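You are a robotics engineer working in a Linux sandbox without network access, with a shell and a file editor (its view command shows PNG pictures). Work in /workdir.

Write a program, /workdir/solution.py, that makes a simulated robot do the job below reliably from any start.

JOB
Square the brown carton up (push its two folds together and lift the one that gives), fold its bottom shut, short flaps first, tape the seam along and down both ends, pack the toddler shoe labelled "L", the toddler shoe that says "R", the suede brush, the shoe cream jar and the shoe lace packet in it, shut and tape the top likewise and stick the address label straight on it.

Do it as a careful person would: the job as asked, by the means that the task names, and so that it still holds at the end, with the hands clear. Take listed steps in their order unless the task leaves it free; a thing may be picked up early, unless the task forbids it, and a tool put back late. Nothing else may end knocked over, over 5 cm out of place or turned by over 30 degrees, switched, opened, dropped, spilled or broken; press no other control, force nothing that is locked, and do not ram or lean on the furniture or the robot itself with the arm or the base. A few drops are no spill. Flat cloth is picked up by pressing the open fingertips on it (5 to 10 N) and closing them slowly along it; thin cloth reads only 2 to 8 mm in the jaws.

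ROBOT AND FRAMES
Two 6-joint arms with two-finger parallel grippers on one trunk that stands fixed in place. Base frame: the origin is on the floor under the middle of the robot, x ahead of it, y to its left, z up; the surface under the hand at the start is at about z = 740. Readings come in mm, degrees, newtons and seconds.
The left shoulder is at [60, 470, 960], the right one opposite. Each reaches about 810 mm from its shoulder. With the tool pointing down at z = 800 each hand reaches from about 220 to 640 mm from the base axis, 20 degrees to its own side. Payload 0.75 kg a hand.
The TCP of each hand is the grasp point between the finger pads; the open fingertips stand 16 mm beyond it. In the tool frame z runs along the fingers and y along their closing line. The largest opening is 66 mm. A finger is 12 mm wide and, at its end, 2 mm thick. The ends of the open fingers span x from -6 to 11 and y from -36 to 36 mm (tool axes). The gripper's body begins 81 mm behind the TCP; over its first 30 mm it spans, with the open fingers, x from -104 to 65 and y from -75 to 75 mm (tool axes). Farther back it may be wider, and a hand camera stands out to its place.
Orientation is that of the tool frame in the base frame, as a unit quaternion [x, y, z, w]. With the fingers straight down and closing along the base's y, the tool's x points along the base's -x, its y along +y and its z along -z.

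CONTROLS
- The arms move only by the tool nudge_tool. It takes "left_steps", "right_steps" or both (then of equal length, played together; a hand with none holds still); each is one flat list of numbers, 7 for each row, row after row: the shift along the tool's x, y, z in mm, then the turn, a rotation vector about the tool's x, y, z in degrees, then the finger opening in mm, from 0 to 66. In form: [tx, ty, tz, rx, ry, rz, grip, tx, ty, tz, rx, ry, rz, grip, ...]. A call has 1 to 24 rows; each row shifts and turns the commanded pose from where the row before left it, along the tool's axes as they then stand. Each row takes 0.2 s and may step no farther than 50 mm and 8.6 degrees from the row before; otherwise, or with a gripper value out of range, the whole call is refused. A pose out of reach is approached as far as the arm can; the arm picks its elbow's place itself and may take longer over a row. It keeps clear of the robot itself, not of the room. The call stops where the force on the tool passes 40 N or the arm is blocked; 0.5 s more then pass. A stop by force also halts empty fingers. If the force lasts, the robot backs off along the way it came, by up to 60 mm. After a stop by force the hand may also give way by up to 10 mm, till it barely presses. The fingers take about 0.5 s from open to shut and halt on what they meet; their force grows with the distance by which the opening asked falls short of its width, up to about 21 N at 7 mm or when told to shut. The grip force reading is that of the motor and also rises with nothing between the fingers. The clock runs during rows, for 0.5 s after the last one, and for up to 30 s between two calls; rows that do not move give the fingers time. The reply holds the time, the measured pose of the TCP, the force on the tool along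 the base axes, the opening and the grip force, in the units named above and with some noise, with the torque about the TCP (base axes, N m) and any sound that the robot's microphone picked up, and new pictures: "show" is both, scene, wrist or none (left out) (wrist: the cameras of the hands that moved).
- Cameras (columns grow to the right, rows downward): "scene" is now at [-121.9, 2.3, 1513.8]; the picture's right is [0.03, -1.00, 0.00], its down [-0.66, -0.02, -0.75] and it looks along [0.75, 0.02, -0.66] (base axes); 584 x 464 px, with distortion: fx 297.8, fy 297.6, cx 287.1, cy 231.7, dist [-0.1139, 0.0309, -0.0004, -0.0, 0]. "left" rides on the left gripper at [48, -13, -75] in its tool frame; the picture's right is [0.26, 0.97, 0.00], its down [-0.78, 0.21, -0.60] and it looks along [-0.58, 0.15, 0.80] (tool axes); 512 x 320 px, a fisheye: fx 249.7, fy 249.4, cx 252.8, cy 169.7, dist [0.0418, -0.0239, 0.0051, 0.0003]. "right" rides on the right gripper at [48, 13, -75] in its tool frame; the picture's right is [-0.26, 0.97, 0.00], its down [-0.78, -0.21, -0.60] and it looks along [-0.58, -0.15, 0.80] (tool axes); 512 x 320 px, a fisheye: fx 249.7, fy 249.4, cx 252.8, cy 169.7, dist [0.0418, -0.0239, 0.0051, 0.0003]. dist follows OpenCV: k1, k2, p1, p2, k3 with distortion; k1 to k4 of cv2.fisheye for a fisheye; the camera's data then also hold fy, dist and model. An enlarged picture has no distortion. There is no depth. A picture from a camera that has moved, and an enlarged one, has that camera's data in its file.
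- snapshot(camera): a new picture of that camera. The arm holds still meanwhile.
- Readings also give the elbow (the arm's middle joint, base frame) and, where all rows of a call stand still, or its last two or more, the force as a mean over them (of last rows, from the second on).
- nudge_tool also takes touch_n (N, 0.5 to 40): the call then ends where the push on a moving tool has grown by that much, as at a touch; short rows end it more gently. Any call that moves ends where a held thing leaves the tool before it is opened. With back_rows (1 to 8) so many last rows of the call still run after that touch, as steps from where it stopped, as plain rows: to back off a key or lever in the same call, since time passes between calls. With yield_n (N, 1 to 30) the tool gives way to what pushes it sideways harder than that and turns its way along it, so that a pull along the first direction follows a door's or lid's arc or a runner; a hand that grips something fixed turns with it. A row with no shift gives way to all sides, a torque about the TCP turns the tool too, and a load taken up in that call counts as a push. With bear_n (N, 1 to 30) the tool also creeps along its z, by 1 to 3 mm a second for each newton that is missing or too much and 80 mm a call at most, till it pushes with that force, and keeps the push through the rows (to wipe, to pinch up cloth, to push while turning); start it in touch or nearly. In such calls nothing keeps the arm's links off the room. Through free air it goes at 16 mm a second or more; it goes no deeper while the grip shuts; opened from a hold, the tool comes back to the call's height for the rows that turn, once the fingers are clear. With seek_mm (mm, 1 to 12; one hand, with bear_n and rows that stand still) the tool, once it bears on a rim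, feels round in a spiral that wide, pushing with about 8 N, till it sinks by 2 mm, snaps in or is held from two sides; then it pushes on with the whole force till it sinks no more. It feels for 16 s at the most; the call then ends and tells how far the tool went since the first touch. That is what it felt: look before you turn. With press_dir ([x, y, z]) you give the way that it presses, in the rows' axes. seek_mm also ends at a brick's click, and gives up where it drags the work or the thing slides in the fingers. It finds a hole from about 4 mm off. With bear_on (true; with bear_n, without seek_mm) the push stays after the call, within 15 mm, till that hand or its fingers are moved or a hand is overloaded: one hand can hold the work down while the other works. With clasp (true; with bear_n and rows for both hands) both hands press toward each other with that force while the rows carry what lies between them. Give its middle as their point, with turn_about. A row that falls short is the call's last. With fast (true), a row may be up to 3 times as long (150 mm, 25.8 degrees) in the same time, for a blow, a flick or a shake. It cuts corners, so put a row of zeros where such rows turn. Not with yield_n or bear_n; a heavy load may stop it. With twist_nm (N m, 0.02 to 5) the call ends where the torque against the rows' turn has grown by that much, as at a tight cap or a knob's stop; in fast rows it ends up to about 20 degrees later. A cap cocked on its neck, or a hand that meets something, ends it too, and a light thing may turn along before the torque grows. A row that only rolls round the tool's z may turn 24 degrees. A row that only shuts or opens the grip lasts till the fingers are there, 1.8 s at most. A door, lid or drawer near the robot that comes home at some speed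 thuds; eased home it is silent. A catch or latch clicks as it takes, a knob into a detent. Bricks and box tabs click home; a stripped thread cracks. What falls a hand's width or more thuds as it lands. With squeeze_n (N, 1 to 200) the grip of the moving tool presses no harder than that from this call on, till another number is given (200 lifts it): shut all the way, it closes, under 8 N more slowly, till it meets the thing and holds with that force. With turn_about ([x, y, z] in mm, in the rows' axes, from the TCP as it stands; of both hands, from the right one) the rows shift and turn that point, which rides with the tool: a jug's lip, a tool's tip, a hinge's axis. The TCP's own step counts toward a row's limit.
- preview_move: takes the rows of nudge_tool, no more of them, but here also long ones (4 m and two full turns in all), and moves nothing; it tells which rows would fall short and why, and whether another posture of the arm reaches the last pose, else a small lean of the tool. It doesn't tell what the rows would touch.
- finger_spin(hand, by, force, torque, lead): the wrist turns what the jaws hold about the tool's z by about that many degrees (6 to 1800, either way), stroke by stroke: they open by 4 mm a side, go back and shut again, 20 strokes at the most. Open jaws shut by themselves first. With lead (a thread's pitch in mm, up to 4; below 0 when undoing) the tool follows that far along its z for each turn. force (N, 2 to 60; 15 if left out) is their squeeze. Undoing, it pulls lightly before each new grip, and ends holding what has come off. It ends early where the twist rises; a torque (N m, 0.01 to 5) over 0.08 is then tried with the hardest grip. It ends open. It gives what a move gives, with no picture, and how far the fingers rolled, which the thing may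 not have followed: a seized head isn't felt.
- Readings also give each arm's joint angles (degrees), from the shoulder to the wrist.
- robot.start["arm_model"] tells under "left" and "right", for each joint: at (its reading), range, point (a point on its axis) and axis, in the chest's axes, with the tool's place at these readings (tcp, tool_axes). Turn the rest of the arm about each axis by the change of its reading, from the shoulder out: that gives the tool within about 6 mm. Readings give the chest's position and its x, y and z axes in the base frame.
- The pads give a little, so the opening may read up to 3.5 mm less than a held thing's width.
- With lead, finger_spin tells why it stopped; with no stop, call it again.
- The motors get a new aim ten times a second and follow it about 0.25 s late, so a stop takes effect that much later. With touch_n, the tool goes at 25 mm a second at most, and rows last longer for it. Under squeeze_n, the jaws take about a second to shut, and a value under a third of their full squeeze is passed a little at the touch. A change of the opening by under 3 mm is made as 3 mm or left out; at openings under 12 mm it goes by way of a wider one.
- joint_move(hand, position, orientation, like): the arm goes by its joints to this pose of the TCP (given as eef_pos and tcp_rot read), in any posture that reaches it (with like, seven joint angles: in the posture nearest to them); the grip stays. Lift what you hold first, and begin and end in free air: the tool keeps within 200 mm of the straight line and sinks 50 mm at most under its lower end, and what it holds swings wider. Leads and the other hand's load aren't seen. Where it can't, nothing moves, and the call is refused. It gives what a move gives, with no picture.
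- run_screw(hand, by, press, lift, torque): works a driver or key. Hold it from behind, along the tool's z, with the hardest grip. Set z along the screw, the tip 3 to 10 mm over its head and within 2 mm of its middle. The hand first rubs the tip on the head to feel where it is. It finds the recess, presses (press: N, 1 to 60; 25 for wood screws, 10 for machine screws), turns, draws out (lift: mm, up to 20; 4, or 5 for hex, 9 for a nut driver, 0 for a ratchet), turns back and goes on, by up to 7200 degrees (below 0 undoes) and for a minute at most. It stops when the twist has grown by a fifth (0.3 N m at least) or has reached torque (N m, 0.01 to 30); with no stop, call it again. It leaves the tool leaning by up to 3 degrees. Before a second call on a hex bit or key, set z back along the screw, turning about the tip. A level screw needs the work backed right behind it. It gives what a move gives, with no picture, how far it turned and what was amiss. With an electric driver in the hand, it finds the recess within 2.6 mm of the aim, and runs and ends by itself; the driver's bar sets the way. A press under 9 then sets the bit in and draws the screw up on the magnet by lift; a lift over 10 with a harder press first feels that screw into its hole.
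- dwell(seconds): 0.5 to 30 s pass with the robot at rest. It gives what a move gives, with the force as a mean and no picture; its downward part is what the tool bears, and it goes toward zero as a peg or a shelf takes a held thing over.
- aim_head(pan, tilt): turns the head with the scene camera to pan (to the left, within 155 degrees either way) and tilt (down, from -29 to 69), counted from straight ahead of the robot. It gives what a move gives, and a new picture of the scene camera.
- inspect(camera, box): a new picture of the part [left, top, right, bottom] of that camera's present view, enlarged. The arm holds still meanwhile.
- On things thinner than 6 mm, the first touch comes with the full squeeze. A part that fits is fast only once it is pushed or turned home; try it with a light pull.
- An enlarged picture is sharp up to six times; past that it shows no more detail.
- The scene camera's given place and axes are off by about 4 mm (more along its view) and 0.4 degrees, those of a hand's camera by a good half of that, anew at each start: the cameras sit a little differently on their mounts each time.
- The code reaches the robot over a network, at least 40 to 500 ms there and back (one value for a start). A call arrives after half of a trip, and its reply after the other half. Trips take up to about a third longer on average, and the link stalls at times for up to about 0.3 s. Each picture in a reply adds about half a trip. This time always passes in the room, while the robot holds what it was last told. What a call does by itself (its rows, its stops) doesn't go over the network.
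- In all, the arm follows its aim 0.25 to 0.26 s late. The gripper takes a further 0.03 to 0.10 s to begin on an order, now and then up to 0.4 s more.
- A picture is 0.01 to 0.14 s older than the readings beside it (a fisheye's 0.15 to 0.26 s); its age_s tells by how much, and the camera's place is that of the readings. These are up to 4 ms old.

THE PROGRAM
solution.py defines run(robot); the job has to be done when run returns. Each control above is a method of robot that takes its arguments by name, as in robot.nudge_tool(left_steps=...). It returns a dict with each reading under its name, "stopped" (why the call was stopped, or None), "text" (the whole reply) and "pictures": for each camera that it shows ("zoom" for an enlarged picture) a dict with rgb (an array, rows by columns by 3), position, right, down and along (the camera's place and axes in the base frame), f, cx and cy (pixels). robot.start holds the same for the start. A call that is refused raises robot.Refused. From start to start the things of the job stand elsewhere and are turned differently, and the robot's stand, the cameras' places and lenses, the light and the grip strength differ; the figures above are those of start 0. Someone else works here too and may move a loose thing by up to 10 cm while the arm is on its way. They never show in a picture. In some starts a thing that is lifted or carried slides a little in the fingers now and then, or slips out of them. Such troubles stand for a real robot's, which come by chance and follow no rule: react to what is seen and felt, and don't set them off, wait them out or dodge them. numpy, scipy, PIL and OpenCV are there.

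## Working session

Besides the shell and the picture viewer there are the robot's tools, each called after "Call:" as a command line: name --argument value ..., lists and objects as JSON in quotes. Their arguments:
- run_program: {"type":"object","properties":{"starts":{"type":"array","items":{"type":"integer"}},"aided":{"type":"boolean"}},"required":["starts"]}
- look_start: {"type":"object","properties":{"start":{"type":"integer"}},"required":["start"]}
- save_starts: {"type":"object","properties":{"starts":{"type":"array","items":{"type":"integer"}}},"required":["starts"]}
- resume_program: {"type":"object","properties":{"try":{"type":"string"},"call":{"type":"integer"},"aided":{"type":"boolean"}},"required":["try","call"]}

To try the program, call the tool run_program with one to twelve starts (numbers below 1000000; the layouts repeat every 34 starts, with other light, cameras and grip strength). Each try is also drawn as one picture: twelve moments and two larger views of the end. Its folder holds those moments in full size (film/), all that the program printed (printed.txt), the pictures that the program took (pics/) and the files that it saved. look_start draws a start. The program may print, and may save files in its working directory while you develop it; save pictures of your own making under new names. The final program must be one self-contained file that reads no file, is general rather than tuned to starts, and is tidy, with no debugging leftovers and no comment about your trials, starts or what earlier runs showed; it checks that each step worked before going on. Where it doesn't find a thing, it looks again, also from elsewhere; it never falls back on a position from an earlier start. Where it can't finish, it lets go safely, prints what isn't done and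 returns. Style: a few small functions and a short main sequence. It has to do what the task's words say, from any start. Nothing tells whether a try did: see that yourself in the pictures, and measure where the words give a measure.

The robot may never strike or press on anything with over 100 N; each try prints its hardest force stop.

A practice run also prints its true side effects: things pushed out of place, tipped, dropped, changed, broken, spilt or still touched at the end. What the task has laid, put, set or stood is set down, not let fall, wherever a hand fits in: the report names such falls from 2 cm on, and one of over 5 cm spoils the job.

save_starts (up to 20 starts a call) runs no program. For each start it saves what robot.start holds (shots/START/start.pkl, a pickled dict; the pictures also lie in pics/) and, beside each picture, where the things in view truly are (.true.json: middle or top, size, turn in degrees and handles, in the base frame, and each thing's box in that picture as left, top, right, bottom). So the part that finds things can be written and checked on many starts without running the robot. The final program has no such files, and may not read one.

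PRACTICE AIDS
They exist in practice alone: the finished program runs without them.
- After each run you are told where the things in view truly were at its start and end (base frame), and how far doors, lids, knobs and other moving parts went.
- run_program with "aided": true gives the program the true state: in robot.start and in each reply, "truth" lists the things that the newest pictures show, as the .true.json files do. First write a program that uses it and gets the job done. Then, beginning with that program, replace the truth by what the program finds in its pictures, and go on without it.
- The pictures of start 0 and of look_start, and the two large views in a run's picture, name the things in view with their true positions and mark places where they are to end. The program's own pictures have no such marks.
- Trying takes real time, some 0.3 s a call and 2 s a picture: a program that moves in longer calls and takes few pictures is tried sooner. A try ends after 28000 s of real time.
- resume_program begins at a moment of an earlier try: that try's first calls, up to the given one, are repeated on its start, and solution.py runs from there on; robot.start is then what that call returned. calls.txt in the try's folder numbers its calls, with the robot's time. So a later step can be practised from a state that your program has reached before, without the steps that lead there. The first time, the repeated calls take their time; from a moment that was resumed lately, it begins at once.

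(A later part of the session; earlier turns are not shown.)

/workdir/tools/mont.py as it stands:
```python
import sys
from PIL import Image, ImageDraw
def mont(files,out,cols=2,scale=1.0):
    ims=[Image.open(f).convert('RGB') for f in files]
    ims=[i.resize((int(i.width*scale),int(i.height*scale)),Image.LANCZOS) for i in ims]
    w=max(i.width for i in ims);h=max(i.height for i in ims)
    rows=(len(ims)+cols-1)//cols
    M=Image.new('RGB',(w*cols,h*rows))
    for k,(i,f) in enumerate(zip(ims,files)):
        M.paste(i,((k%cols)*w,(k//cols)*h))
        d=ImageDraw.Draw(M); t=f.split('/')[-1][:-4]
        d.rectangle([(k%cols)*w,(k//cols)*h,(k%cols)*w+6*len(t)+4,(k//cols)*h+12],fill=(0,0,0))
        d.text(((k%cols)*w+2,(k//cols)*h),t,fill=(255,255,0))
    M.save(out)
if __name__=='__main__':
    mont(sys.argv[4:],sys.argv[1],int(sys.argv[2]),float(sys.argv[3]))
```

```bash
cd /workdir; cat dev/kin.py dev/base.py dev/c12.py
```

```text
import numpy as np
import cv2
from scipy.spatial.transform import Rotation as Rot
from scipy.optimize import least_squares

TABLE = 740.0
UP = np.array([0.0, 0.0, 1.0])
JOINT_LIMITS = np.array([[-175, 175], [-104, 70], [2, 178], [-175, 175], [-105, 126], [-175, 175]], float)


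def vec(*a):
    return np.array(a, float)


def unit(v):
    v = np.asarray(v, float)
    return v / np.linalg.norm(v)


def turn(axis, degrees):
    return Rot.from_rotvec(unit(axis) * np.radians(degrees)).as_matrix()


def rotvec(m):
    return Rot.from_matrix(m).as_rotvec(degrees=True)


def from_rotvec(v):
    return Rot.from_rotvec(np.asarray(v, float), degrees=True).as_matrix()


def axes(z, x=None, y=None):
    """Rotation matrix with the given z axis, and its x or y axis as near as may be to the one given."""
    z = unit(z)
    if x is None:
        x = np.cross(y, z)
    x = unit(np.asarray(x, float) - z * np.dot(x, z))
    return np.c_[x, np.cross(z, x), z]


def pose(p=(0, 0, 0), r=None):
    t = np.eye(4)
    t[:3, 3] = p
    if r is not None:
        t[:3, :3] = r
    return t


def inv(t):
    return pose(-t[:3, :3].T @ t[:3, 3], t[:3, :3].T)


def at(t, p):
    return np.asarray(p, float) @ t[:3, :3].T + t[:3, 3]


def shifted(t, d):
    return pose(t[:3, 3] + d, t[:3, :3])


def blend(a, b, s):
    return pose(a[:3, 3] + s * (b[:3, 3] - a[:3, 3]), a[:3, :3] @ from_rotvec(s * rotvec(a[:3, :3].T @ b[:3, :3])))


UPPER, FORE, HAND, BEND = 305.9, 300.0, 200.0, 11.31


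def shoulder(side):
    return vec(60, 470 * side, 960)


def arm_frames(side, q):
    """Frames after each joint, and the TCP last. side is 1 for the left arm and -1 for the right."""
    ry, rz = (lambda a: turn((0, 1, 0), a)), (lambda a: turn((0, 0, 1), a))
    f1 = pose(shoulder(side), rz(-side * q[0]))
    f2 = f1 @ pose(r=ry(q[1]))
    f3 = f2 @ pose(ry(BEND) @ vec(0, 0, UPPER), ry(q[2]))
    f4 = f3 @ pose(r=rz(-side * q[3]))
    f5 = f4 @ pose((0, 0, FORE), ry(q[4]))
    f6 = f5 @ pose(r=rz(-side * q[5]))
    return [f1, f2, f3, f4, f5, f6, f6 @ pose((0, 0, HAND))]


def arm_postures(side, t):
    """The joint angles (elbow up, wrist either way) that give the TCP pose t."""
    w = t[:3, 3] - HAND * t[:3, 2] - shoulder(side)
    d = np.linalg.norm(w)
    if not 100 < d < UPPER + FORE - 0.5:
        return []
    q1 = -side * np.degrees(np.arctan2(w[1], w[0]))
    lean = np.degrees(np.arctan2(np.hypot(w[0], w[1]), w[2]) - np.arccos((UPPER ** 2 + d * d - FORE ** 2) / (2 * UPPER * d)))
    q3 = BEND + np.degrees(np.arccos((d * d - UPPER ** 2 - FORE ** 2) / (2 * UPPER * FORE)))
    q2 = lean - BEND
    m = (turn(UP, -side * q1) @ turn((0, 1, 0), q2 + q3)).T @ t[:3, :3]
    out = []
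    for s in (1, -1):
        q5 = s * np.degrees(np.arccos(np.clip(m[2, 2], -1, 1)))
        q4 = -side * np.degrees(np.arctan2(s * m[1, 2], s * m[0, 2]))
        q6 = -side * np.degrees(np.arctan2(s * m[2, 1], -s * m[2, 0]))
        out.append(vec(q1, q2, q3, q4, q5, q6))
    return out


def joint_room(q):
    return float(np.min(np.minimum(q - JOINT_LIMITS[:, 0], JOINT_LIMITS[:, 1] - q)))


class View:
    """A picture with its camera's model."""

    def __init__(self, pic):
        self.rgb = np.ascontiguousarray(pic['rgb'])
        self.f = vec(pic['f'], pic.get('fy', pic['f']))
        self.c = vec(pic['cx'], pic['cy'])
        self.model = pic.get('model')
        self.dist = np.asarray(pic.get('dist', np.zeros(5)), float)
        r = Rot.from_matrix(np.c_[pic['right'], pic['down'], pic['along']]).as_matrix()
        self.pose = pose(pic['position'], r)

    def project(self, points):
        p = at(inv(self.pose), np.atleast_2d(points))
        k = self.dist
        if self.model == 'fisheye':
            r = np.hypot(p[:, 0], p[:, 1]) + 1e-9
            a = np.arctan2(r, p[:, 2])
            b = np.minimum(a, 1.5) ** 2
            xy = p[:, :2] * (a * (1 + b * (k[0] + b * (k[1] + b * (k[2] + b * k[3])))) / r)[:, None]
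        else:
            x, y = (p[:, :2] / np.maximum(p[:, 2:], 1e-3)).T
            r2 = np.minimum(x * x + y * y, 4)
            g = 1 + r2 * (k[0] + r2 * (k[1] + r2 * k[4]))
            xy = np.c_[x * g + 2 * k[2] * x * y + k[3] * (r2 + 2 * x * x), y * g + k[2] * (r2 + 2 * y * y) + 2 * k[3] * x * y]
        return xy * self.f + self.c

    def rays(self, pixels):
        d = (np.atleast_2d(np.asarray(pixels, float)) - self.c) / self.f
        k = self.dist
        if self.model == 'fisheye':
            rd = np.hypot(d[:, 0], d[:, 1]) + 1e-9
            a = rd.copy()
            for _ in range(8):
                b = a * a
                a = rd / (1 + b * (k[0] + b * (k[1] + b * (k[2] + b * k[3]))))
            v = np.c_[d * (np.sin(a) / rd)[:, None], np.cos(a)]
        else:
            xy = cv2.undistortPoints(d[:, None], np.eye(3), k)[:, 0]
            v = np.c_[xy, np.ones(len(d))]
            v /= np.linalg.norm(v, axis=1)[:, None]
        return v @ self.pose[:3, :3].T

    def on_plane(self, pixels, z):
        v = self.rays(pixels)
        o = self.pose[:3, 3]
        return o + v * ((z - o[2]) / v[:, 2])[:, None]

    def flat(self, frame, xs, ys):
        """The picture as it falls on the xy plane of frame: rows follow xs and columns ys."""
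        gx, gy = np.meshgrid(xs, ys, indexing='ij')
        uv = self.project(at(frame, np.c_[gx.ravel(), gy.ravel(), np.zeros(gx.size)])).astype(np.float32)
        return cv2.remap(self.rgb, uv[:, 0].reshape(gx.shape), uv[:, 1].reshape(gx.shape), cv2.INTER_LINEAR)


def path_postures(side, poses):
    """For each wrist posture, the joint angles along the poses and the least room to a limit on the way, best first."""
    all_qs = [arm_postures(side, t) for t in poses]
    if not all(all_qs):
        return []
    found = []
    for q in all_qs[0]:
        track = []
        for qs in all_qs:
            q = min((q + (c - q + 180) % 360 - 180 for c in qs), key=lambda c, q=q: np.abs(c - q).sum())
            track.append(q)
        track = np.array(track)
        stretch = 2 * (track[:, 2].min() - BEND - 12)
        jump = 60 - np.abs(np.diff(track, axis=0)).max() if len(track) > 1 else 60
        found.append((min(joint_room(track), stretch, jump), track))
    return sorted(found, key=lambda f: -f[0])
import json, pickle, time
np.set_printoptions(precision=1, suppress=True, linewidth=200)
SIDE = {'left': 1, 'right': -1}


def log(*a):
    with open('log.txt', 'a') as f:
        print(*a, file=f)


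HOME = vec(10, 0, 105, 0, 75, 0)


class Arm:
    def __init__(self, hand, reply):
        self.hand, self.side = hand, SIDE[hand]
        self.zero, self.shift = np.zeros(6), np.zeros(3)
        self.grip = 66.0
        self.read(reply)
        self.sent = self.raw
        self.q = self.joints.copy()
        self.aim = self.raw
        self.drag = np.zeros(6)
        self.trim = np.zeros(6)

    def read(self, r):
        self.raw = pose(r[self.hand + '_eef_pos'], Rot.from_quat(r[self.hand + '_tcp_rot']).as_matrix())
        self.joints = np.delete(r[self.hand + '_joint angles'], 2)
        self.force, self.width = np.array(r[self.hand + '_contact_force']), r[self.hand + '_gripper_width']

    def true(self, q):
        return shifted(arm_frames(self.side, q + self.zero)[-1], self.shift)

    @property
    def tcp(self):
        return self.true(self.joints) @ inv(arm_frames(self.side, self.joints)[-1]) @ self.raw

    def solve(self, t, near=None):
        near = self.q if near is None else near
        qs = [q - self.zero for q in arm_postures(self.side, shifted(t, -self.shift))]
        qs = [near + (q - near + 180) % 360 - 180 for q in qs]
        return min(qs, key=lambda q: np.abs(q - near).sum()) if qs else None

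    def lead(self, t):
        q = self.solve(t)
        if q is None or joint_room(q) < 0:
            raise RuntimeError(f'{self.hand} out of reach {t[:3,3]} {q}')
        self.drag = np.clip(self.drag + (q - self.q) / 0.4, -1, 1)
        self.trim = self.trim * np.exp(-np.abs(q - self.q).max() / 15)
        self.q, self.aim = q, t
        f = arm_frames(self.side, q)
        load = sum(m * np.hypot(*(f[i][:2, 3] - f[0][:2, 3])) for i, m in ((2, 0.0085), (4, 0.0060), (6, 0.0045)))
        band = vec(0.13, 0.55 + 0.06 * load, 0.35, 0.05, 0.2, 0.15)
        bias = vec(0, 0.9 - 0.225 * load, 0, 0, -0.17, 0)
        return arm_frames(self.side, q + bias + band * self.drag + self.trim)[-1]


class Rig:
    def __init__(self, robot, state=None):
        self.robot, self.last, self.calls = robot, robot.start, 0
        self.arm = {h: Arm(h, robot.start) for h in SIDE}
        self.mem = {}
        self.states = {}
        self.trace = []
        self.reply = robot.start
        if state:
            self.mem, self.calls = state['mem'], state['calls']
            for h in SIDE:
                self.arm[h].__dict__.update(state['arm'][h])
        self.L, self.R = self.arm['left'], self.arm['right']

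    def mark(self, name):
        if 'left_eef_pos' not in self.reply:
            self.call('dwell', seconds=0.5)
        self.states[name] = pickle.dumps(dict(arm={h: a.__dict__ for h, a in self.arm.items()}, mem=self.mem, calls=self.calls))
        pickle.dump(self.states, open('states.pkl', 'wb'))
        log('== mark', name, 'call', self.calls, 't', self.last['time_s'])

    def call(self, name, **kw):
        r = getattr(self.robot, name)(**kw)
        self.calls += 1
        if 'left_eef_pos' in r:
            self.last = r
            for a in self.arm.values():
                a.read(r)
        self.reply = r
        self.trace.append(dict(n=self.calls, name=name, arm={h: dict(a.__dict__, tcp=a.tcp) for h, a in self.arm.items()}, r={k: v for k, v in r.items() if k != 'pictures'}))
        return r

    def dump(self):
        pickle.dump(self.trace, open('trace.pkl', 'wb'))

    def say(self, hand, tag=''):
        a, r = self.arm[hand], self.last
        t = a.tcp
        extra = [l for l in r['text'].split('\n') if not l.startswith(('left', 'right', 'chest', 'head', 'time_s', 'stops so far', 'stopped in'))]
        log(f'#{self.calls} {tag} {hand[0]}', np.round(t[:3, 3]).astype(int), 'off', t[:3, 3] - a.aim[:3, 3], rotvec(t[:3, :3] @ a.aim[:3, :3].T), 'F', np.round(a.force).astype(int),
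            'w', a.width, 'q', np.round(a.joints).astype(int), *extra)

    def truth(self, word):
        return [t for t in self.reply.get('truth') or self.last.get('truth', []) if word in t['name']]

    def tell(self, *words):
        def one(t):
            n = t['name'].replace('brown carton', 'c')
            if 'now' in t:
                return ''.join(w[0] for w in n.split()[1:]).replace('bb', 'kb', 1 if 'back' in n else 0) + f"={t['now']:.0f}"
            return f"{n} {[int(x) for x in t.get('centre', t.get('top'))]} y{t['yaw']:.0f} t{t.get('tilt')}"
        log('   ', ' '.join(sorted(one(t) for w in words for t in self.truth(w))))

    def move(self, speed=150.0, spin=40.0, grip=None, rest=0, **kw):
        """Lead the hands through lists of poses."""
        paths = {h: kw.pop(h) for h in SIDE if h in kw}
        paths = {h: [p] if isinstance(p, np.ndarray) else list(p) for h, p in paths.items()}
        for h in paths:
            if grip is not None:
                self.arm[h].grip = grip.get(h, self.arm[h].grip) if isinstance(grip, dict) else grip
        steps, prev = [], {h: self.arm[h].aim for h in paths}
        for k in range(max(map(len, paths.values()))):
            goal = {h: p[min(k, len(p) - 1)] for h, p in paths.items()}
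            n = max(max(np.linalg.norm(goal[h][:3, 3] - prev[h][:3, 3]) / min(speed * 0.2, 35), np.linalg.norm(rotvec(prev[h][:3, :3].T @ goal[h][:3, :3])) / min(spin * 0.2, 6.5)) for h in paths)
            n = max(int(np.ceil(n - 1e-6)), 1)
            steps += [{h: blend(prev[h], goal[h], (i + 1) / n) for h in paths} for i in range(n)]
            prev = goal
        steps += [prev] * rest
        for k in range(0, len(steps), 24):
            rows = {}
            for h in paths:
                a = self.arm[h]
                rows[h + '_steps'] = []
                for s in steps[k:k + 24]:
                    c = a.lead(s[h])
                    d, a.sent = inv(a.sent) @ c, c
                    rows[h + '_steps'] += [round(float(x), 4) for x in (*d[:3, 3], *rotvec(d[:3, :3]), a.grip)]
            r = self.call('nudge_tool', **rows, **kw)
            if r['stopped']:
                for h in paths:
                    self.say(h, 'STOP ' + r['stopped'][:90])
                    a = self.arm[h]
                    a.sent, a.aim, a.q = a.raw, a.tcp, a.joints.copy()
                return r['stopped']

    def settle(self, *hands, tries=2, tol=1.5):
        for _ in range(tries):
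            off = [h for h in hands if np.linalg.norm(self.arm[h].tcp[:3, 3] - self.arm[h].aim[:3, 3]) > tol]
            if not off:
                return
            for h in off:
                a = self.arm[h]
                a.trim = a.trim + 0.9 * (a.q - a.solve(a.tcp))
            self.move(**{h: self.arm[h].aim for h in off}, rest=1)

    def swing(self, hand, t, near=None):
        a = self.arm[hand]
        if near is not None:
            a.q = a.solve(t, np.asarray(near, float))
        a.trim = np.zeros(6)
        a.sent = a.lead(t)
        self.call('joint_move', hand=hand, position=a.sent[:3, 3].tolist(), orientation=Rot.from_matrix(a.sent[:3, :3]).as_quat().tolist(), like=[float(x) for x in np.insert(a.q, 2, 0)])

    def jaws(self, hand, width, rest=1, **kw):
        self.move(**{hand: self.arm[hand].aim}, grip=width, rest=rest, **kw)

    def snap(self, cam):
        return View(self.call('snapshot', camera=cam)['pictures'][cam])

    def head(self, pan, tilt):
        self.scene = View(self.call('aim_head', pan=pan, tilt=tilt)['pictures']['scene'])
        self.mem['scene'] = {k: v for k, v in self.reply['pictures']['scene'].items() if k != 'rgb'}
        return self.scene

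    def zoom(self, point, half, cam='scene', view=None):
        v = view or View(dict(self.mem['scene'], rgb=np.zeros((464, 584, 3), np.uint8)))
        u = v.project(point)[0]
        s = half * v.f[0] / np.linalg.norm(point - v.pose[:3, 3])
        h, w = v.rgb.shape[:2]
        s = min(s, h / 2 - 1)
        u = np.clip(u, [s * w / h, s], [w - s * w / h, h - s])
        return View(self.call('inspect', camera=cam, box=[int(u[0] - s * w / h), int(u[1] - s), int(u[0] + s * w / h), int(u[1] + s)])['pictures']['zoom'])


DOWN = axes(-UP, x=(-1, 0, 0))


def run(robot):
    g = Rig(robot, pickle.loads(STATE) if STATE else None)
    try:
        main(g)
    finally:
        g.mark('end')
        g.dump()
def begin(g):
    g.R.zero, g.R.shift = vec(.8,.3,-.1,-2.3,-1,1), vec(-3.3,1,.6)
    g.L.zero, g.L.shift = vec(-.5,.2,-.5,2.2,3,-1.4), vec(7.3,3.6,-.2)
    g.swing('right',pose((350,-250,980),DOWN)); g.swing('left',pose((350,350,980),DOWN))
    g.head(0,52)
def tool(tip,z,y=None,x=None):
    r=axes(z,x=x,y=y)
    return pose(np.asarray(tip,float)-16*r[:,2],r)
def lean(az,el):
    """direction pointing to azimuth az, el degrees below the level"""
    a,e=np.radians([az,el]); return vec(np.cos(a)*np.cos(e),np.sin(a)*np.cos(e),-np.sin(e))
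def clasp_hand(s,psi,gap,point=(0,0,0),lean=35,flip=1):
    u=vec(np.sin(np.radians(psi)),0,np.cos(np.radians(psi))); l=np.radians(lean)
    return tool(vec(*point)+vec(0,s*(120+gap),0),-np.sin(l)*u-s*np.cos(l)*vec(0,1,0),x=-u*flip)
def go(g,hand,path,**kw):
    """joint move to the start of a path, in the posture that suits the whole path"""
    a=g.arm[hand]; p=path_postures(a.side,path)
    log('   room',hand,[int(x[0]) for x in p])
    g.swing(hand,path[0],near=p[0][1][0])
def walls(g): log('    ',[(x['name'][13:18],[int(c) for c in x['centre']],x.get('now')) for x in g.truth('wall')])
```

```bash
cd /workdir; cat dev/e8.py dev/e11.py dev/e15.py dev/e16.py dev/e5.py dev/e6.py; cat tools/b.py tools/l.sh tools/tr.py tools/t.py; cat /tmp/r3.py
```

```text
def main(g):
    begin(g)
    def L(y,z): return tool((425,y,z),lean(-65,47),y=(1,0.5,0))
    def R(y,z): return tool((420,y,z),lean(65,50),y=(-1,0.5,0))
    g.move(left=L(228,830),right=R(-200,830),grip=0)
    g.move(left=L(226,744),right=R(-198,744),speed=60,rest=1); g.settle('left','right'); g.say('left'); g.say('right')
    g.move(left=L(220,743),right=R(-188,743),speed=20,rest=1); g.say('left'); g.say('right'); g.tell('carton')
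    g.mark('folds')
    def arc(a): 
        a=np.radians(a); return R(-20-172*np.cos(a)+7,746+172*np.sin(a)-12)
    prev=4
    for a in (10,25,50,75,90):
        g.move(right=[arc(b) for b in np.linspace(prev,a,5)[1:]],speed=60,rest=1); g.say('right',a); g.tell('carton'); prev=a
        if a in (25,90): g.zoom(vec(430,50,820),220)
    g.mark('sq90')
    g.move(right=shifted(g.R.aim,vec(0,-90,0)),speed=60,rest=3); g.tell('carton')
    g.call('dwell',seconds=5); g.tell('carton')
    g.zoom(vec(430,50,820),220)
def main(g):
    P=lambda z: tool((445,70,z),lean(-80,60),y=(1,0,0))
    H=vec(396,-21,835)
    def F(a,r=55):
        d=vec(-np.cos(np.radians(a)),np.sin(np.radians(a)),0); n=vec(-np.sin(np.radians(a)),-np.cos(np.radians(a)),0)
        return tool(H+r*d+4*n,lean(np.interp(a,[0,90,160],[70,20,-10]),15),x=(0,0,-1))
    g.move(right=tool((380,-150,920),lean(65,50),y=(-1,0.5,0)))
    g.swing('right',tool((350,-150,900),lean(70,30),x=(0,0,1)),near=[45,34,127,-26,-59,-100]) if 0 else None
    def F(a,r=55):
        d=vec(-np.cos(np.radians(a)),np.sin(np.radians(a)),0); n=vec(-np.sin(np.radians(a)),-np.cos(np.radians(a)),0)
        return tool(H+r*d+4*n,lean(np.interp(a,[0,90,160],[70,20,-5]),15),x=(0,0,-1))
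    g.swing('right',shifted(F(-25),vec(0,-60,50)),near=[45,34,127,-26,-59,8])
    g.move(right=F(-25),rest=1); g.settle('right'); g.say('right')
    g.move(right=[F(a) for a in range(-20,91,10)],speed=80,rest=2); g.say('right'); g.tell('carton')
    g.zoom(vec(400,70,830),200)
    g.move(right=[F(a) for a in range(80,-11,-10)],speed=80,rest=5); g.say('right'); g.tell('carton')
    g.move(right=[F(a) for a in range(0,141,10)],speed=80,rest=2); g.say('right'); g.tell('carton')
    g.mark('over')
    g.move(right=[F(a) for a in range(130,19,-10)],speed=80,rest=5); g.say('right'); g.tell('carton')
    g.zoom(vec(400,70,830),200)
    g.move(left=P(950),speed=60,rest=5); g.tell('carton')
    g.zoom(vec(400,70,830),200)
def main(g):
    K=pose((455.5,104,828),turn(UP,8))
    H=lambda d=0: tool((-90-d,0,87),lean(25,0),y=(0,0,-1))
    K1=pose((380,-60,0))
    def Kk(a,lift=0):
        m=turn((0,1,0),a); low=min((m@vec(x,0,-88))[2] for x in (-137,137)); 
        s=a/90
        return pose(K[:3,3]*(1-s)+K1[:3,3]*s)@pose((0,0,-828*(1-s)+740-low+lift),turn(UP,8*(1-s))@m)
    Ks=[Kk(a,min(a,25)) for a in range(0,91,10)]
    g.move(right=shifted(g.R.aim,vec(-20,-200,160)),left=shifted(g.L.aim,vec(0,200,80)),grip=40)
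    go(g,'right',[shifted(K@H(70),vec(0,-250,100)),shifted(K@H(70),vec(0,-100,50)),K@H(70),K@H()]+[k@H() for k in Ks]); g.move(right=K@H(70),rest=1); g.settle('right'); walls(g)
    g.move(right=K@H(),rest=1); g.settle('right'); g.say('right')
    g.jaws('right',0,rest=2); g.say('right'); g.tell('carton')
    g.mark('pinch')
    for i in (0,3,6):
        g.move(right=[k@H() for k in Ks[i+1:i+4]],speed=100,rest=2); g.say('right'); g.tell('carton'); walls(g)
    g.zoom(vec(400,-40,880),250)
    g.mark('hang')
    g.move(right=Kk(90,0)@H(),speed=40,rest=2); g.say('right'); g.tell('carton'); walls(g)
    g.jaws('right',50,rest=4); g.tell('carton'); walls(g)
    g.move(right=shifted(g.R.aim,UP*100),rest=2); g.tell('carton'); walls(g)
    g.zoom(vec(400,-40,880),250)
def main(g):
    K=pose((383,-62,876))
    def F(s,a,r=55):
        a=np.radians(a); d=vec(0,-s*np.sin(a),np.cos(a)); n=vec(0,s*np.cos(a),np.sin(a))
        el=np.interp(np.degrees(a),[0,90,140],[45,70,80])
        return K@tool(vec(0,s*122,47)+r*d+4*n,lean(-90*s,el),x=(0,-s,1))
    for h,s in SIDE.items():
        go(g,h,[shifted(F(s,-25),vec(0,s*120,80))]+[F(s,a) for a in range(-20,141,20)])
    def one(h,A,**k): g.move(**{h:[F(SIDE[h],a) for a in A]},speed=80,**k)
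    g.move(left=F(1,-25),right=F(-1,35),grip=0); g.settle('left','right')
    for A in (range(40,91,10),[100],[110]):
        one('right',A,rest=2); g.say('right'); g.tell('carton')
    one('left',range(-20,91,10),rest=2); g.say('left'); g.tell('carton')
    for A in ([100],[110]):
        one('left',A,rest=2); g.say('left'); g.tell('carton')
    g.mark('shorts')
    g.zoom(vec(383,-62,920),200)
    one('left',range(100,19,-10),rest=4); g.tell('carton')
    one('right',range(100,19,-10),rest=4); g.tell('carton')
    g.call('dwell',seconds=5); g.tell('carton')
    g.zoom(vec(383,-62,920),200)
def gunrel(g,tag=''):
    t=g.truth('tape gun')
    log('  gun',tag,[(x['centre'],x['yaw'],x['tilt'],x['foot_top_z'],at(inv(g.R.tcp),x['centre'])) for x in t], 'M',g.last['right_wrist_torque'])
def gun_pose(G,tilt):
    """gun frame (origin on the table plane) tipped up about its front end"""
    piv=pose((152,0,0))
    return G@piv@pose(r=turn((0,1,0),tilt))@inv(piv)
def hand_on(Gp,rel):
    return Gp@tool(vec(-62,-15,26),lean(0,rel),y=(0,1,0))
def main(g):
    begin(g)
    G=pose((455,-298,740),turn(UP,5))
    T=hand_on(G,65)
    g.move(right=shifted(T,UP*70),grip=40); g.move(right=T,speed=80,rest=1); g.settle('right'); g.say('right')
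    g.mark('pre')
    g.jaws('right',0,rest=3); g.say('right'); gunrel(g)
    g.move(right=[hand_on(gun_pose(G,35*s),65*(1-s)) for s in np.linspace(0,1,9)],speed=80,spin=25,rest=2); g.say('right'); gunrel(g)
    g.snap('right'); g.zoom(g.R.tcp[:3,3]+vec(40,0,0),200)
    g.move(right=[hand_on(gun_pose(G,a),0) for a in np.linspace(35,68,7)],speed=80,spin=25,rest=2); g.say('right'); gunrel(g)
    T=g.R.aim
    g.move(right=pose(vec(420,-300,1060),turn(UP,5)@DOWN),speed=80,spin=25,rest=2); g.say('right'); gunrel(g)
    g.snap('right'); g.zoom(g.R.tcp[:3,3]+vec(0,0,-40),200)
    g.mark('up')
    for phi in (30,60,80,0,-30,-60,0):
        g.move(right=pose(vec(400,-250,1060),turn((1,0,0),phi)@DOWN),spin=25,rest=2); g.say('right',phi); gunrel(g)
    g.mark('up2')
def gunrel(g,tag=''):
    t=g.truth('tape gun')
    log('  gun',tag,[(x['centre'],x['yaw'],x['tilt'],at(inv(g.R.tcp),x['centre'])) for x in t], 'M',g.last['right_wrist_torque'], [t['name'] for t in g.truth('tape') if 'gun' not in t['name']])
RHO=21.5
GUN=pose((-27.5,17.3,74.3),axes((-np.cos(np.radians(RHO)),0,-np.sin(np.radians(RHO))),y=(0,1,0)))
ROLLER=GUN@pose((142,-51.5,-1))
def roller(p,phi):
    return pose(p,turn((1,0,0),phi)@axes((1,0,0),y=(0,1,0)))@inv(ROLLER)
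"""b.py exp.py [run mark]: build solution.py from the dev parts"""
import sys,pickle,glob,os,io
parts=['dev/kin.py','dev/base.py']+[p for p in sys.argv[1].split(',')]
src='\n'.join(open('/workdir/'+p).read() for p in parts)
st=None
if len(sys.argv)>2:
    d=glob.glob('/workdir/runs/%03d_*'%int(sys.argv[2]))[0]
    S=pickle.load(open(d+'/states.pkl','rb')); st=S[sys.argv[3]]
    class U(pickle.Unpickler):
        def find_class(s,m,n):
            try: return super().find_class(m,n)
            except Exception: return type(n,(),{})
    n=U(io.BytesIO(st)).load()['calls']; print(os.path.basename(d),'call',n)
open('/workdir/solution.py','w').write(src+'\nSTATE = %r\n'%st)
compile(src,'s','exec')
os.system('python3 /workdir/tools/dry.py '+(f'{sys.argv[2]} {n}' if st else ''))
#!/bin/bash
# l.sh [cols scale pattern]: log and montage of the last run
cd /workdir; d=$(ls -d runs/* | sort -t/ -k2 -n | tail -1); echo $d; date +%T; cut -c1-260 $d/log.txt 2>/dev/null
rm -f v/a.png
if [ -n "$1" ]; then python3 tools/mont.py v/a.png $1 $2 $(ls $d/pics/*${3}.png | grep -v /000_) 2>/dev/null; fi
import sys; sys.path.insert(0,'/workdir/tools')
from t import *
n,a,b=map(int,sys.argv[1:4]); w=sys.argv[4:] or ['back wall']
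for t in trace(n):
    if a<=t['n']<=b and 'time_s' in t['r']:
        print(t['n'],t['name'][:6],t['r']['time_s'],*[(h[0],np.round(t['arm'][h]['tcp'][:3,3]).astype(int).tolist()) for h in t['arm']],[ (x['name'][-16:],[int(c) for c in x.get('centre',x.get('top'))],x.get('now',x.get('yaw'))) for x in t['r'].get('truth',[]) if any(k in x['name'] for k in w)])
import sys,json,pickle,glob,os
sys.path.insert(0,'/workdir/dev')
from kin import *
from PIL import Image
np.set_printoptions(precision=1,suppress=True,linewidth=160)
def load(path):
    path=path.replace('.png','').replace('.json','')
    d=json.load(open(path+'.json')); d['rgb']=np.array(Image.open(path+'.png').convert('RGB'))
    return View(d)
def last(k=-1): return sorted(glob.glob('/workdir/runs/*'),key=lambda s:int(os.path.basename(s).split('_')[0]))[k]
def save(a,n='a'): Image.fromarray(a).save(f'/workdir/v/{n}.png')
class _U(pickle.Unpickler):
    def find_class(s,m,n):
        try: return super().find_class(m,n)
        except Exception: return type(n,(),{})
def run_dir(n): return glob.glob('/workdir/runs/%03d_*'%n)[0]
def trace(n): return _U(open(run_dir(n)+'/trace.pkl','rb')).load()
def pic(n,k): return load(glob.glob(run_dir(n)+'/pics/%03d_*.png'%k)[0])
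def grid(im,xs,ys,step=20,col=(0,255,255)):
    im=im.copy(); ov=im.copy()
    for i,x in enumerate(xs):
        if abs(x/step-round(x/step))<1e-6: cv2.line(ov,(0,i),(im.shape[1],i),col,1); cv2.putText(im,str(int(round(x))),(0,i-2),0,0.35,(255,255,0))
    for j,y in enumerate(ys):
        if abs(y/step-round(y/step))<1e-6: cv2.line(ov,(j,0),(j,im.shape[0]),col,1); cv2.putText(im,str(int(round(y))),(j+2,10),0,0.35,(255,255,0))
    return cv2.addWeighted(im,0.75,ov,0.25,0)
import sys; sys.path.insert(0,'/workdir/tools')
from t import *
def tool(tip,z,y=None,x=None):
    r=axes(z,x=x,y=y); return pose(np.asarray(tip,float)-16*r[:,2],r)
def hand(p,t,phi,rho,flip,gx):
    f=np.radians(phi); x=-(np.cos(f)*UP+np.sin(f)*t); y=-(np.cos(f)*t-np.sin(f)*UP)
    G=pose(p,np.c_[x,y,np.cross(x,y)])@pose((-142,51.5,1))
    r=np.radians(rho)
    return G@tool((gx,-15,-3),(np.cos(r),0,-np.sin(r)),y=(0,flip,0))
AZ=[135,150,165,180,270,280,290,300,310,320]
for top in (930,):
 for c in ((350,-100),(350,-40),(380,-70),(380,-30),(400,0)):
  print(top,c)
  for rho,gx in ((-45,-80),(-35,-80),(-25,-80),(22,-45),(35,-45)):
    row=[]
    for az in AZ:
        t=vec(np.cos(np.radians(az)),np.sin(np.radians(az)),0); C=vec(*c,top)
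        keys=[(-140,-45,8),(-135,5,12),(-110,11,25),(0,11,35),(110,11,35),(135,0,55),(135,-45,55)]
        best=-99
        for flip in (1,-1):
            p=path_postures(-1,[hand(C+s*t+h*UP,t,phi,rho,flip,gx) for s,h,phi in keys])
            if p: best=max(best,p[0][0])
        row.append('  .' if best<-50 else '%3d'%best)
    print('   rho %5.1f'%rho,*row)
print('            ',*['%3d'%a for a in AZ])
```

View /workdir/start0/pics/000_scene.png

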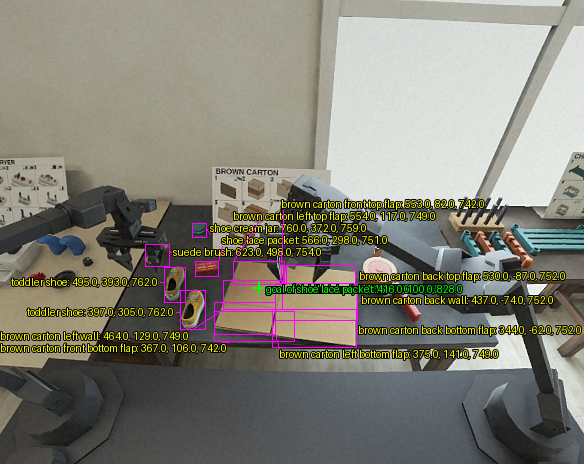

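```bash
cd /workdir; ls runs; ls runs/001*/pics runs/002*/pics runs/003*/pics | head -80; ls v
```

```text
002_start1
004_start7
005_start7
006_start7
007_start10
007_start12
007_start13
008_start12
009_start12
010_start12
011_start12
012_start12
013_start12
014_start12
015_start12
016_start12
017_start12
018_start12
019_start12
020_start12
021_start12
022_start12
023_start12
024_start12
025_start12
026_start12
runs/002_start1/pics:
000_left.json
000_left.png
000_right.json
000_right.png
000_scene.json
000_scene.png
a.png
cal1.pklls: cannot access 'runs/001*/pics': No such file or directory
ls: cannot access 'runs/003*/pics': No such file or directory
```

```bash
cd /workdir; ls runs/004_start7 runs/004_start7/pics runs/005_start7/pics runs/006_start7/pics runs/007_start12/pics runs/010_start12/pics runs/011_start12/pics| grep -v json | tr '\n' ' '; cat dev/e1.py dev/e2.py dev/e7.py
```

```text
runs/004_start7: calls.txt film film.png pics printed.txt solution.py  runs/004_start7/pics: 000_left.png 000_right.png 000_scene.png 004_scene.png 005_zoom.png 006_zoom.png 007_zoom.png 008_zoom.png 009_zoom.png 010_zoom.png 011_zoom.png 012_zoom.png  runs/005_start7/pics: 000_left.png 000_right.png 000_scene.png 015_right.png 016_zoom.png 019_zoom.png 021_right.png 022_zoom.png 025_right.png 026_zoom.png 028_right.png 031_right.png  runs/006_start7/pics: 000_left.png 000_right.png 000_scene.png 002_scene.png 003_zoom.png 006_right.png 007_zoom.png 011_right.png 012_zoom.png 017_right.png  runs/007_start12/pics: 000_left.png 000_right.png 000_scene.png 001_scene.png 004_right.png 007_right.png 009_right.png 012_right.png 014_right.png 017_right.png 019_right.png 022_right.png 024_right.png 027_right.png 030_right.png 032_right.png 035_right.png 037_right.png 039_right.png 042_right.png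 045_right.png 047_right.png 050_right.png 053_right.png 055_right.png 058_right.png 062_left.png 065_left.png 067_left.png 070_left.png 072_left.png 075_left.png 077_left.png 080_left.png 082_left.png 084_left.png 087_left.png 090_left.png 092_left.png 095_left.png 097_left.png 099_left.png 102_left.png 104_left.png 106_left.png 109_left.png 111_left.png 114_left.png  runs/010_start12/pics: 000_left.png 000_right.png 000_scene.png 003_scene.png 012_right.png 013_zoom.png 017_right.png 018_zoom.png  runs/011_start12/pics: 027_zoom.png 037_zoom.png 041_zoom.png 044_zoom.png import numpy as np, json, time
from scipy.spatial.transform import Rotation as R
np.set_printoptions(precision=1,suppress=True)
def frame(z,x):
    z=np.array(z,float);z/=np.linalg.norm(z);x=np.array(x,float);x=x-z*(x@z);x/=np.linalg.norm(x)
    return R.from_matrix(np.c_[x,np.cross(z,x),z])
def look(robot,hand,target,cam,up=(-1,0,0)):
    s=1 if hand=='right' else -1
    al=np.array([-0.58,-0.15*s,0.80]);c=np.array([48,13*s,-75.])
    A=frame(al,[1,0,0]);B=frame(np.array(target,float)-cam,up)
    Rt=B*A.inv();p=np.array(cam)-Rt.apply(c)
    try:
        r=robot.joint_move(hand=hand,position=p.tolist(),orientation=Rt.as_quat().tolist())
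    except robot.Refused as e:
        print('refused',e);return
    print(p,np.array(r[hand+'_eef_pos']),r[hand+'_joint angles'])
    r=robot.snapshot(camera=hand)
    return r
def run(robot):
    t=time.time()
    r=robot.preview_move(right_steps=[0,0,0,0,0,0,66]);print(r['text']);print(r.keys())
    r=robot.preview_move(right_steps=[-500,0,0,0,0,0,66]);print(r['text'])
    for k in range(3):
        r=robot.nudge_tool(right_steps=[0,0,0,0,0,0,66]);print(r['time_s'],r['right_eef_pos'],r['right_contact_force'])
    for k in range(3):
        r=robot.nudge_tool(right_steps=[0,-40,0,0,0,0,66]*3);print(r['time_s'],r['right_eef_pos'],r['right_tcp_rot'],r['right_contact_force'])
    print(r['text'])
    for k in range(3):
        r=robot.nudge_tool(right_steps=[0,0,0,0,0,0,66]);print(r['time_s'],r['right_eef_pos'],r['right_contact_force'])
    print(time.time()-t)
    T=[545,-180,770]
    look(robot,'right',[480,-190,770],np.array([450,-190,1080.]))
    robot.inspect(camera='right',box=[156,40,356,200])
    look(robot,'right',T,np.array([530,-180,960.]))
    robot.inspect(camera='right',box=[186,100,326,200])
    look(robot,'right',T,np.array([500,-330,930.]),up=(-.3,-1,0))
    robot.inspect(camera='right',box=[186,100,326,200])
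    look(robot,'right',T,np.array([500,-50,940.]),up=(-.3,1,0))
    robot.inspect(camera='right',box=[186,100,326,200])
    look(robot,'right',[420,-190,770],np.array([340,-330,930.]),up=(-.3,-1,0))
    look(robot,'right',[420,-190,770],np.array([340,-60,930.]),up=(-.3,1,0))
    print(time.time()-t)
def main(g):
    g.move(right=pose((400,-250,980),DOWN),left=pose((250,600,1080),DOWN))
    g.head(-10,48)
    g.zoom(vec(455,-198,770),110)
    # look straight down on the roller
    cam=inv(g.tcp('right'))@View(g.robot.start['pictures']['right']).pose if False else None
    g.move(right=pose((505,-195,865),turn((0,1,0),-10)@DOWN)); g.settle(1,right=pose((505,-195,865),turn((0,1,0),-10)@DOWN))
    v=g.snap('right'); g.zoom(vec(590,-205,790),35,'right',v)
    T=pose((575,-205,865),turn((0,1,0),10)@DOWN)
    g.move(right=T); g.settle(1,right=T); g.say('right')
    v=g.snap('right'); g.zoom(vec(590,-205,790),30,'right',v)
    T=pose((425,-222,830),turn(UP,5)@DOWN)
    g.move(right=T); g.settle(right=T); g.say('right')
    g.snap('right')
    g.mark('above')
def main(g):
    g.zoom(vec(400,55,770),45)
    for z in (750,744):
        g.move(right=roller((400,60,z),35),speed=40,rest=4);g.say('right',z);gunrel(g)
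    g.move(right=roller((400,30,746),35),speed=20,rest=2);g.say('right');gunrel(g)
    g.zoom(vec(400,45,770),45)
    g.move(right=roller((400,-60,746),35),speed=40,rest=2);g.say('right');gunrel(g)
    g.move(right=roller((400,-100,790),35),speed=40,rest=2);g.say('right');gunrel(g)
    g.zoom(vec(400,-30,770),100)
    g.move(right=roller((400,-130,790),0),speed=40,rest=2);g.say('right');gunrel(g)
    g.move(right=roller((400,-130,752),0),speed=40,rest=4);g.say('right');gunrel(g)
    g.move(right=roller((400,-170,752),0),speed=20,rest=2);g.say('right');gunrel(g)
    g.zoom(vec(400,-150,770),45)
    g.move(right=roller((400,-170,800),0),speed=40,rest=2);g.say('right');gunrel(g)
    g.move(left=tool((500,190,900),lean(-45,60),y=(1,1,0)))
    g.move(right=roller((400,-60,900),45),left=tool((400,40,880),lean(-90,30),y=(1,0,0)),grip={'left':66},rest=2)
    v=g.snap('left'); g.zoom(vec(400,-60,910),50,'left',v)
```

```bash
cd /workdir; python3 tools/mont.py v/a.png 3 0.8 runs/004_start7/pics/00[5-9]_zoom.png runs/004_start7/pics/01[0-2]_zoom.png; python3 -c "
from PIL import Image; print(Image.open('/workdir/v/a.png').size)"
```

```text
(1401, 1107)
```

View /workdir/v/a.png

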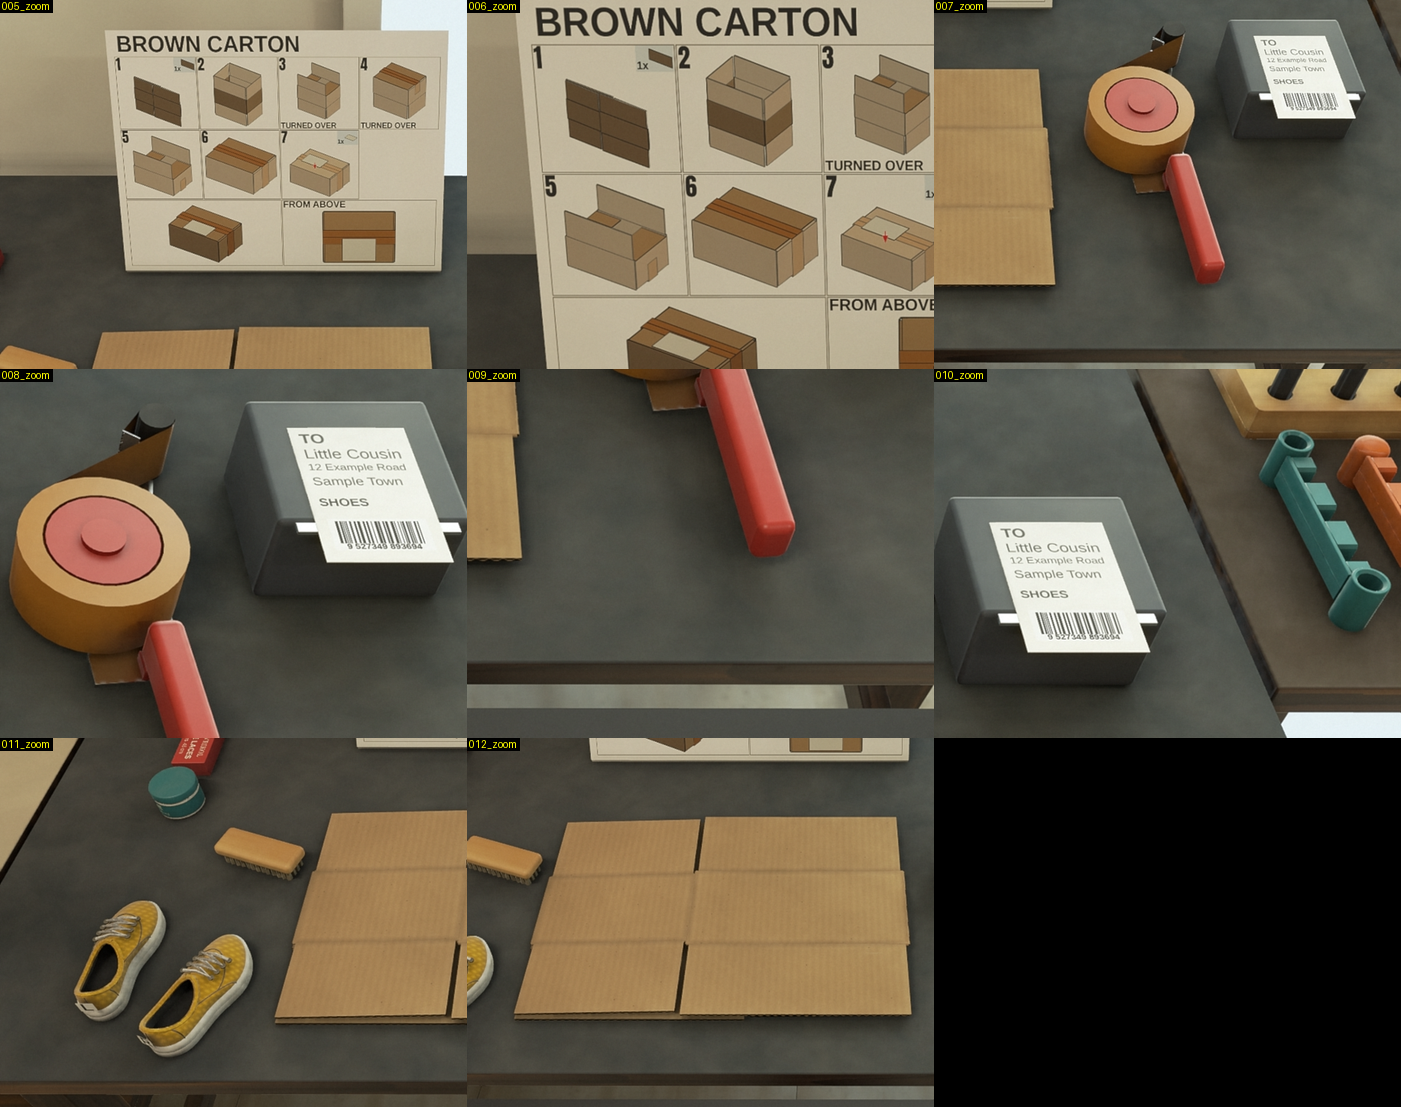

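```bash
cd /workdir; python3 tools/mont.py v/a.png 3 0.9 runs/005_start7/pics/0{15,16,19,21,22,26}_*.png runs/006_start7/pics/0{03,07,12}_*.png
```

```text
(no output)
```

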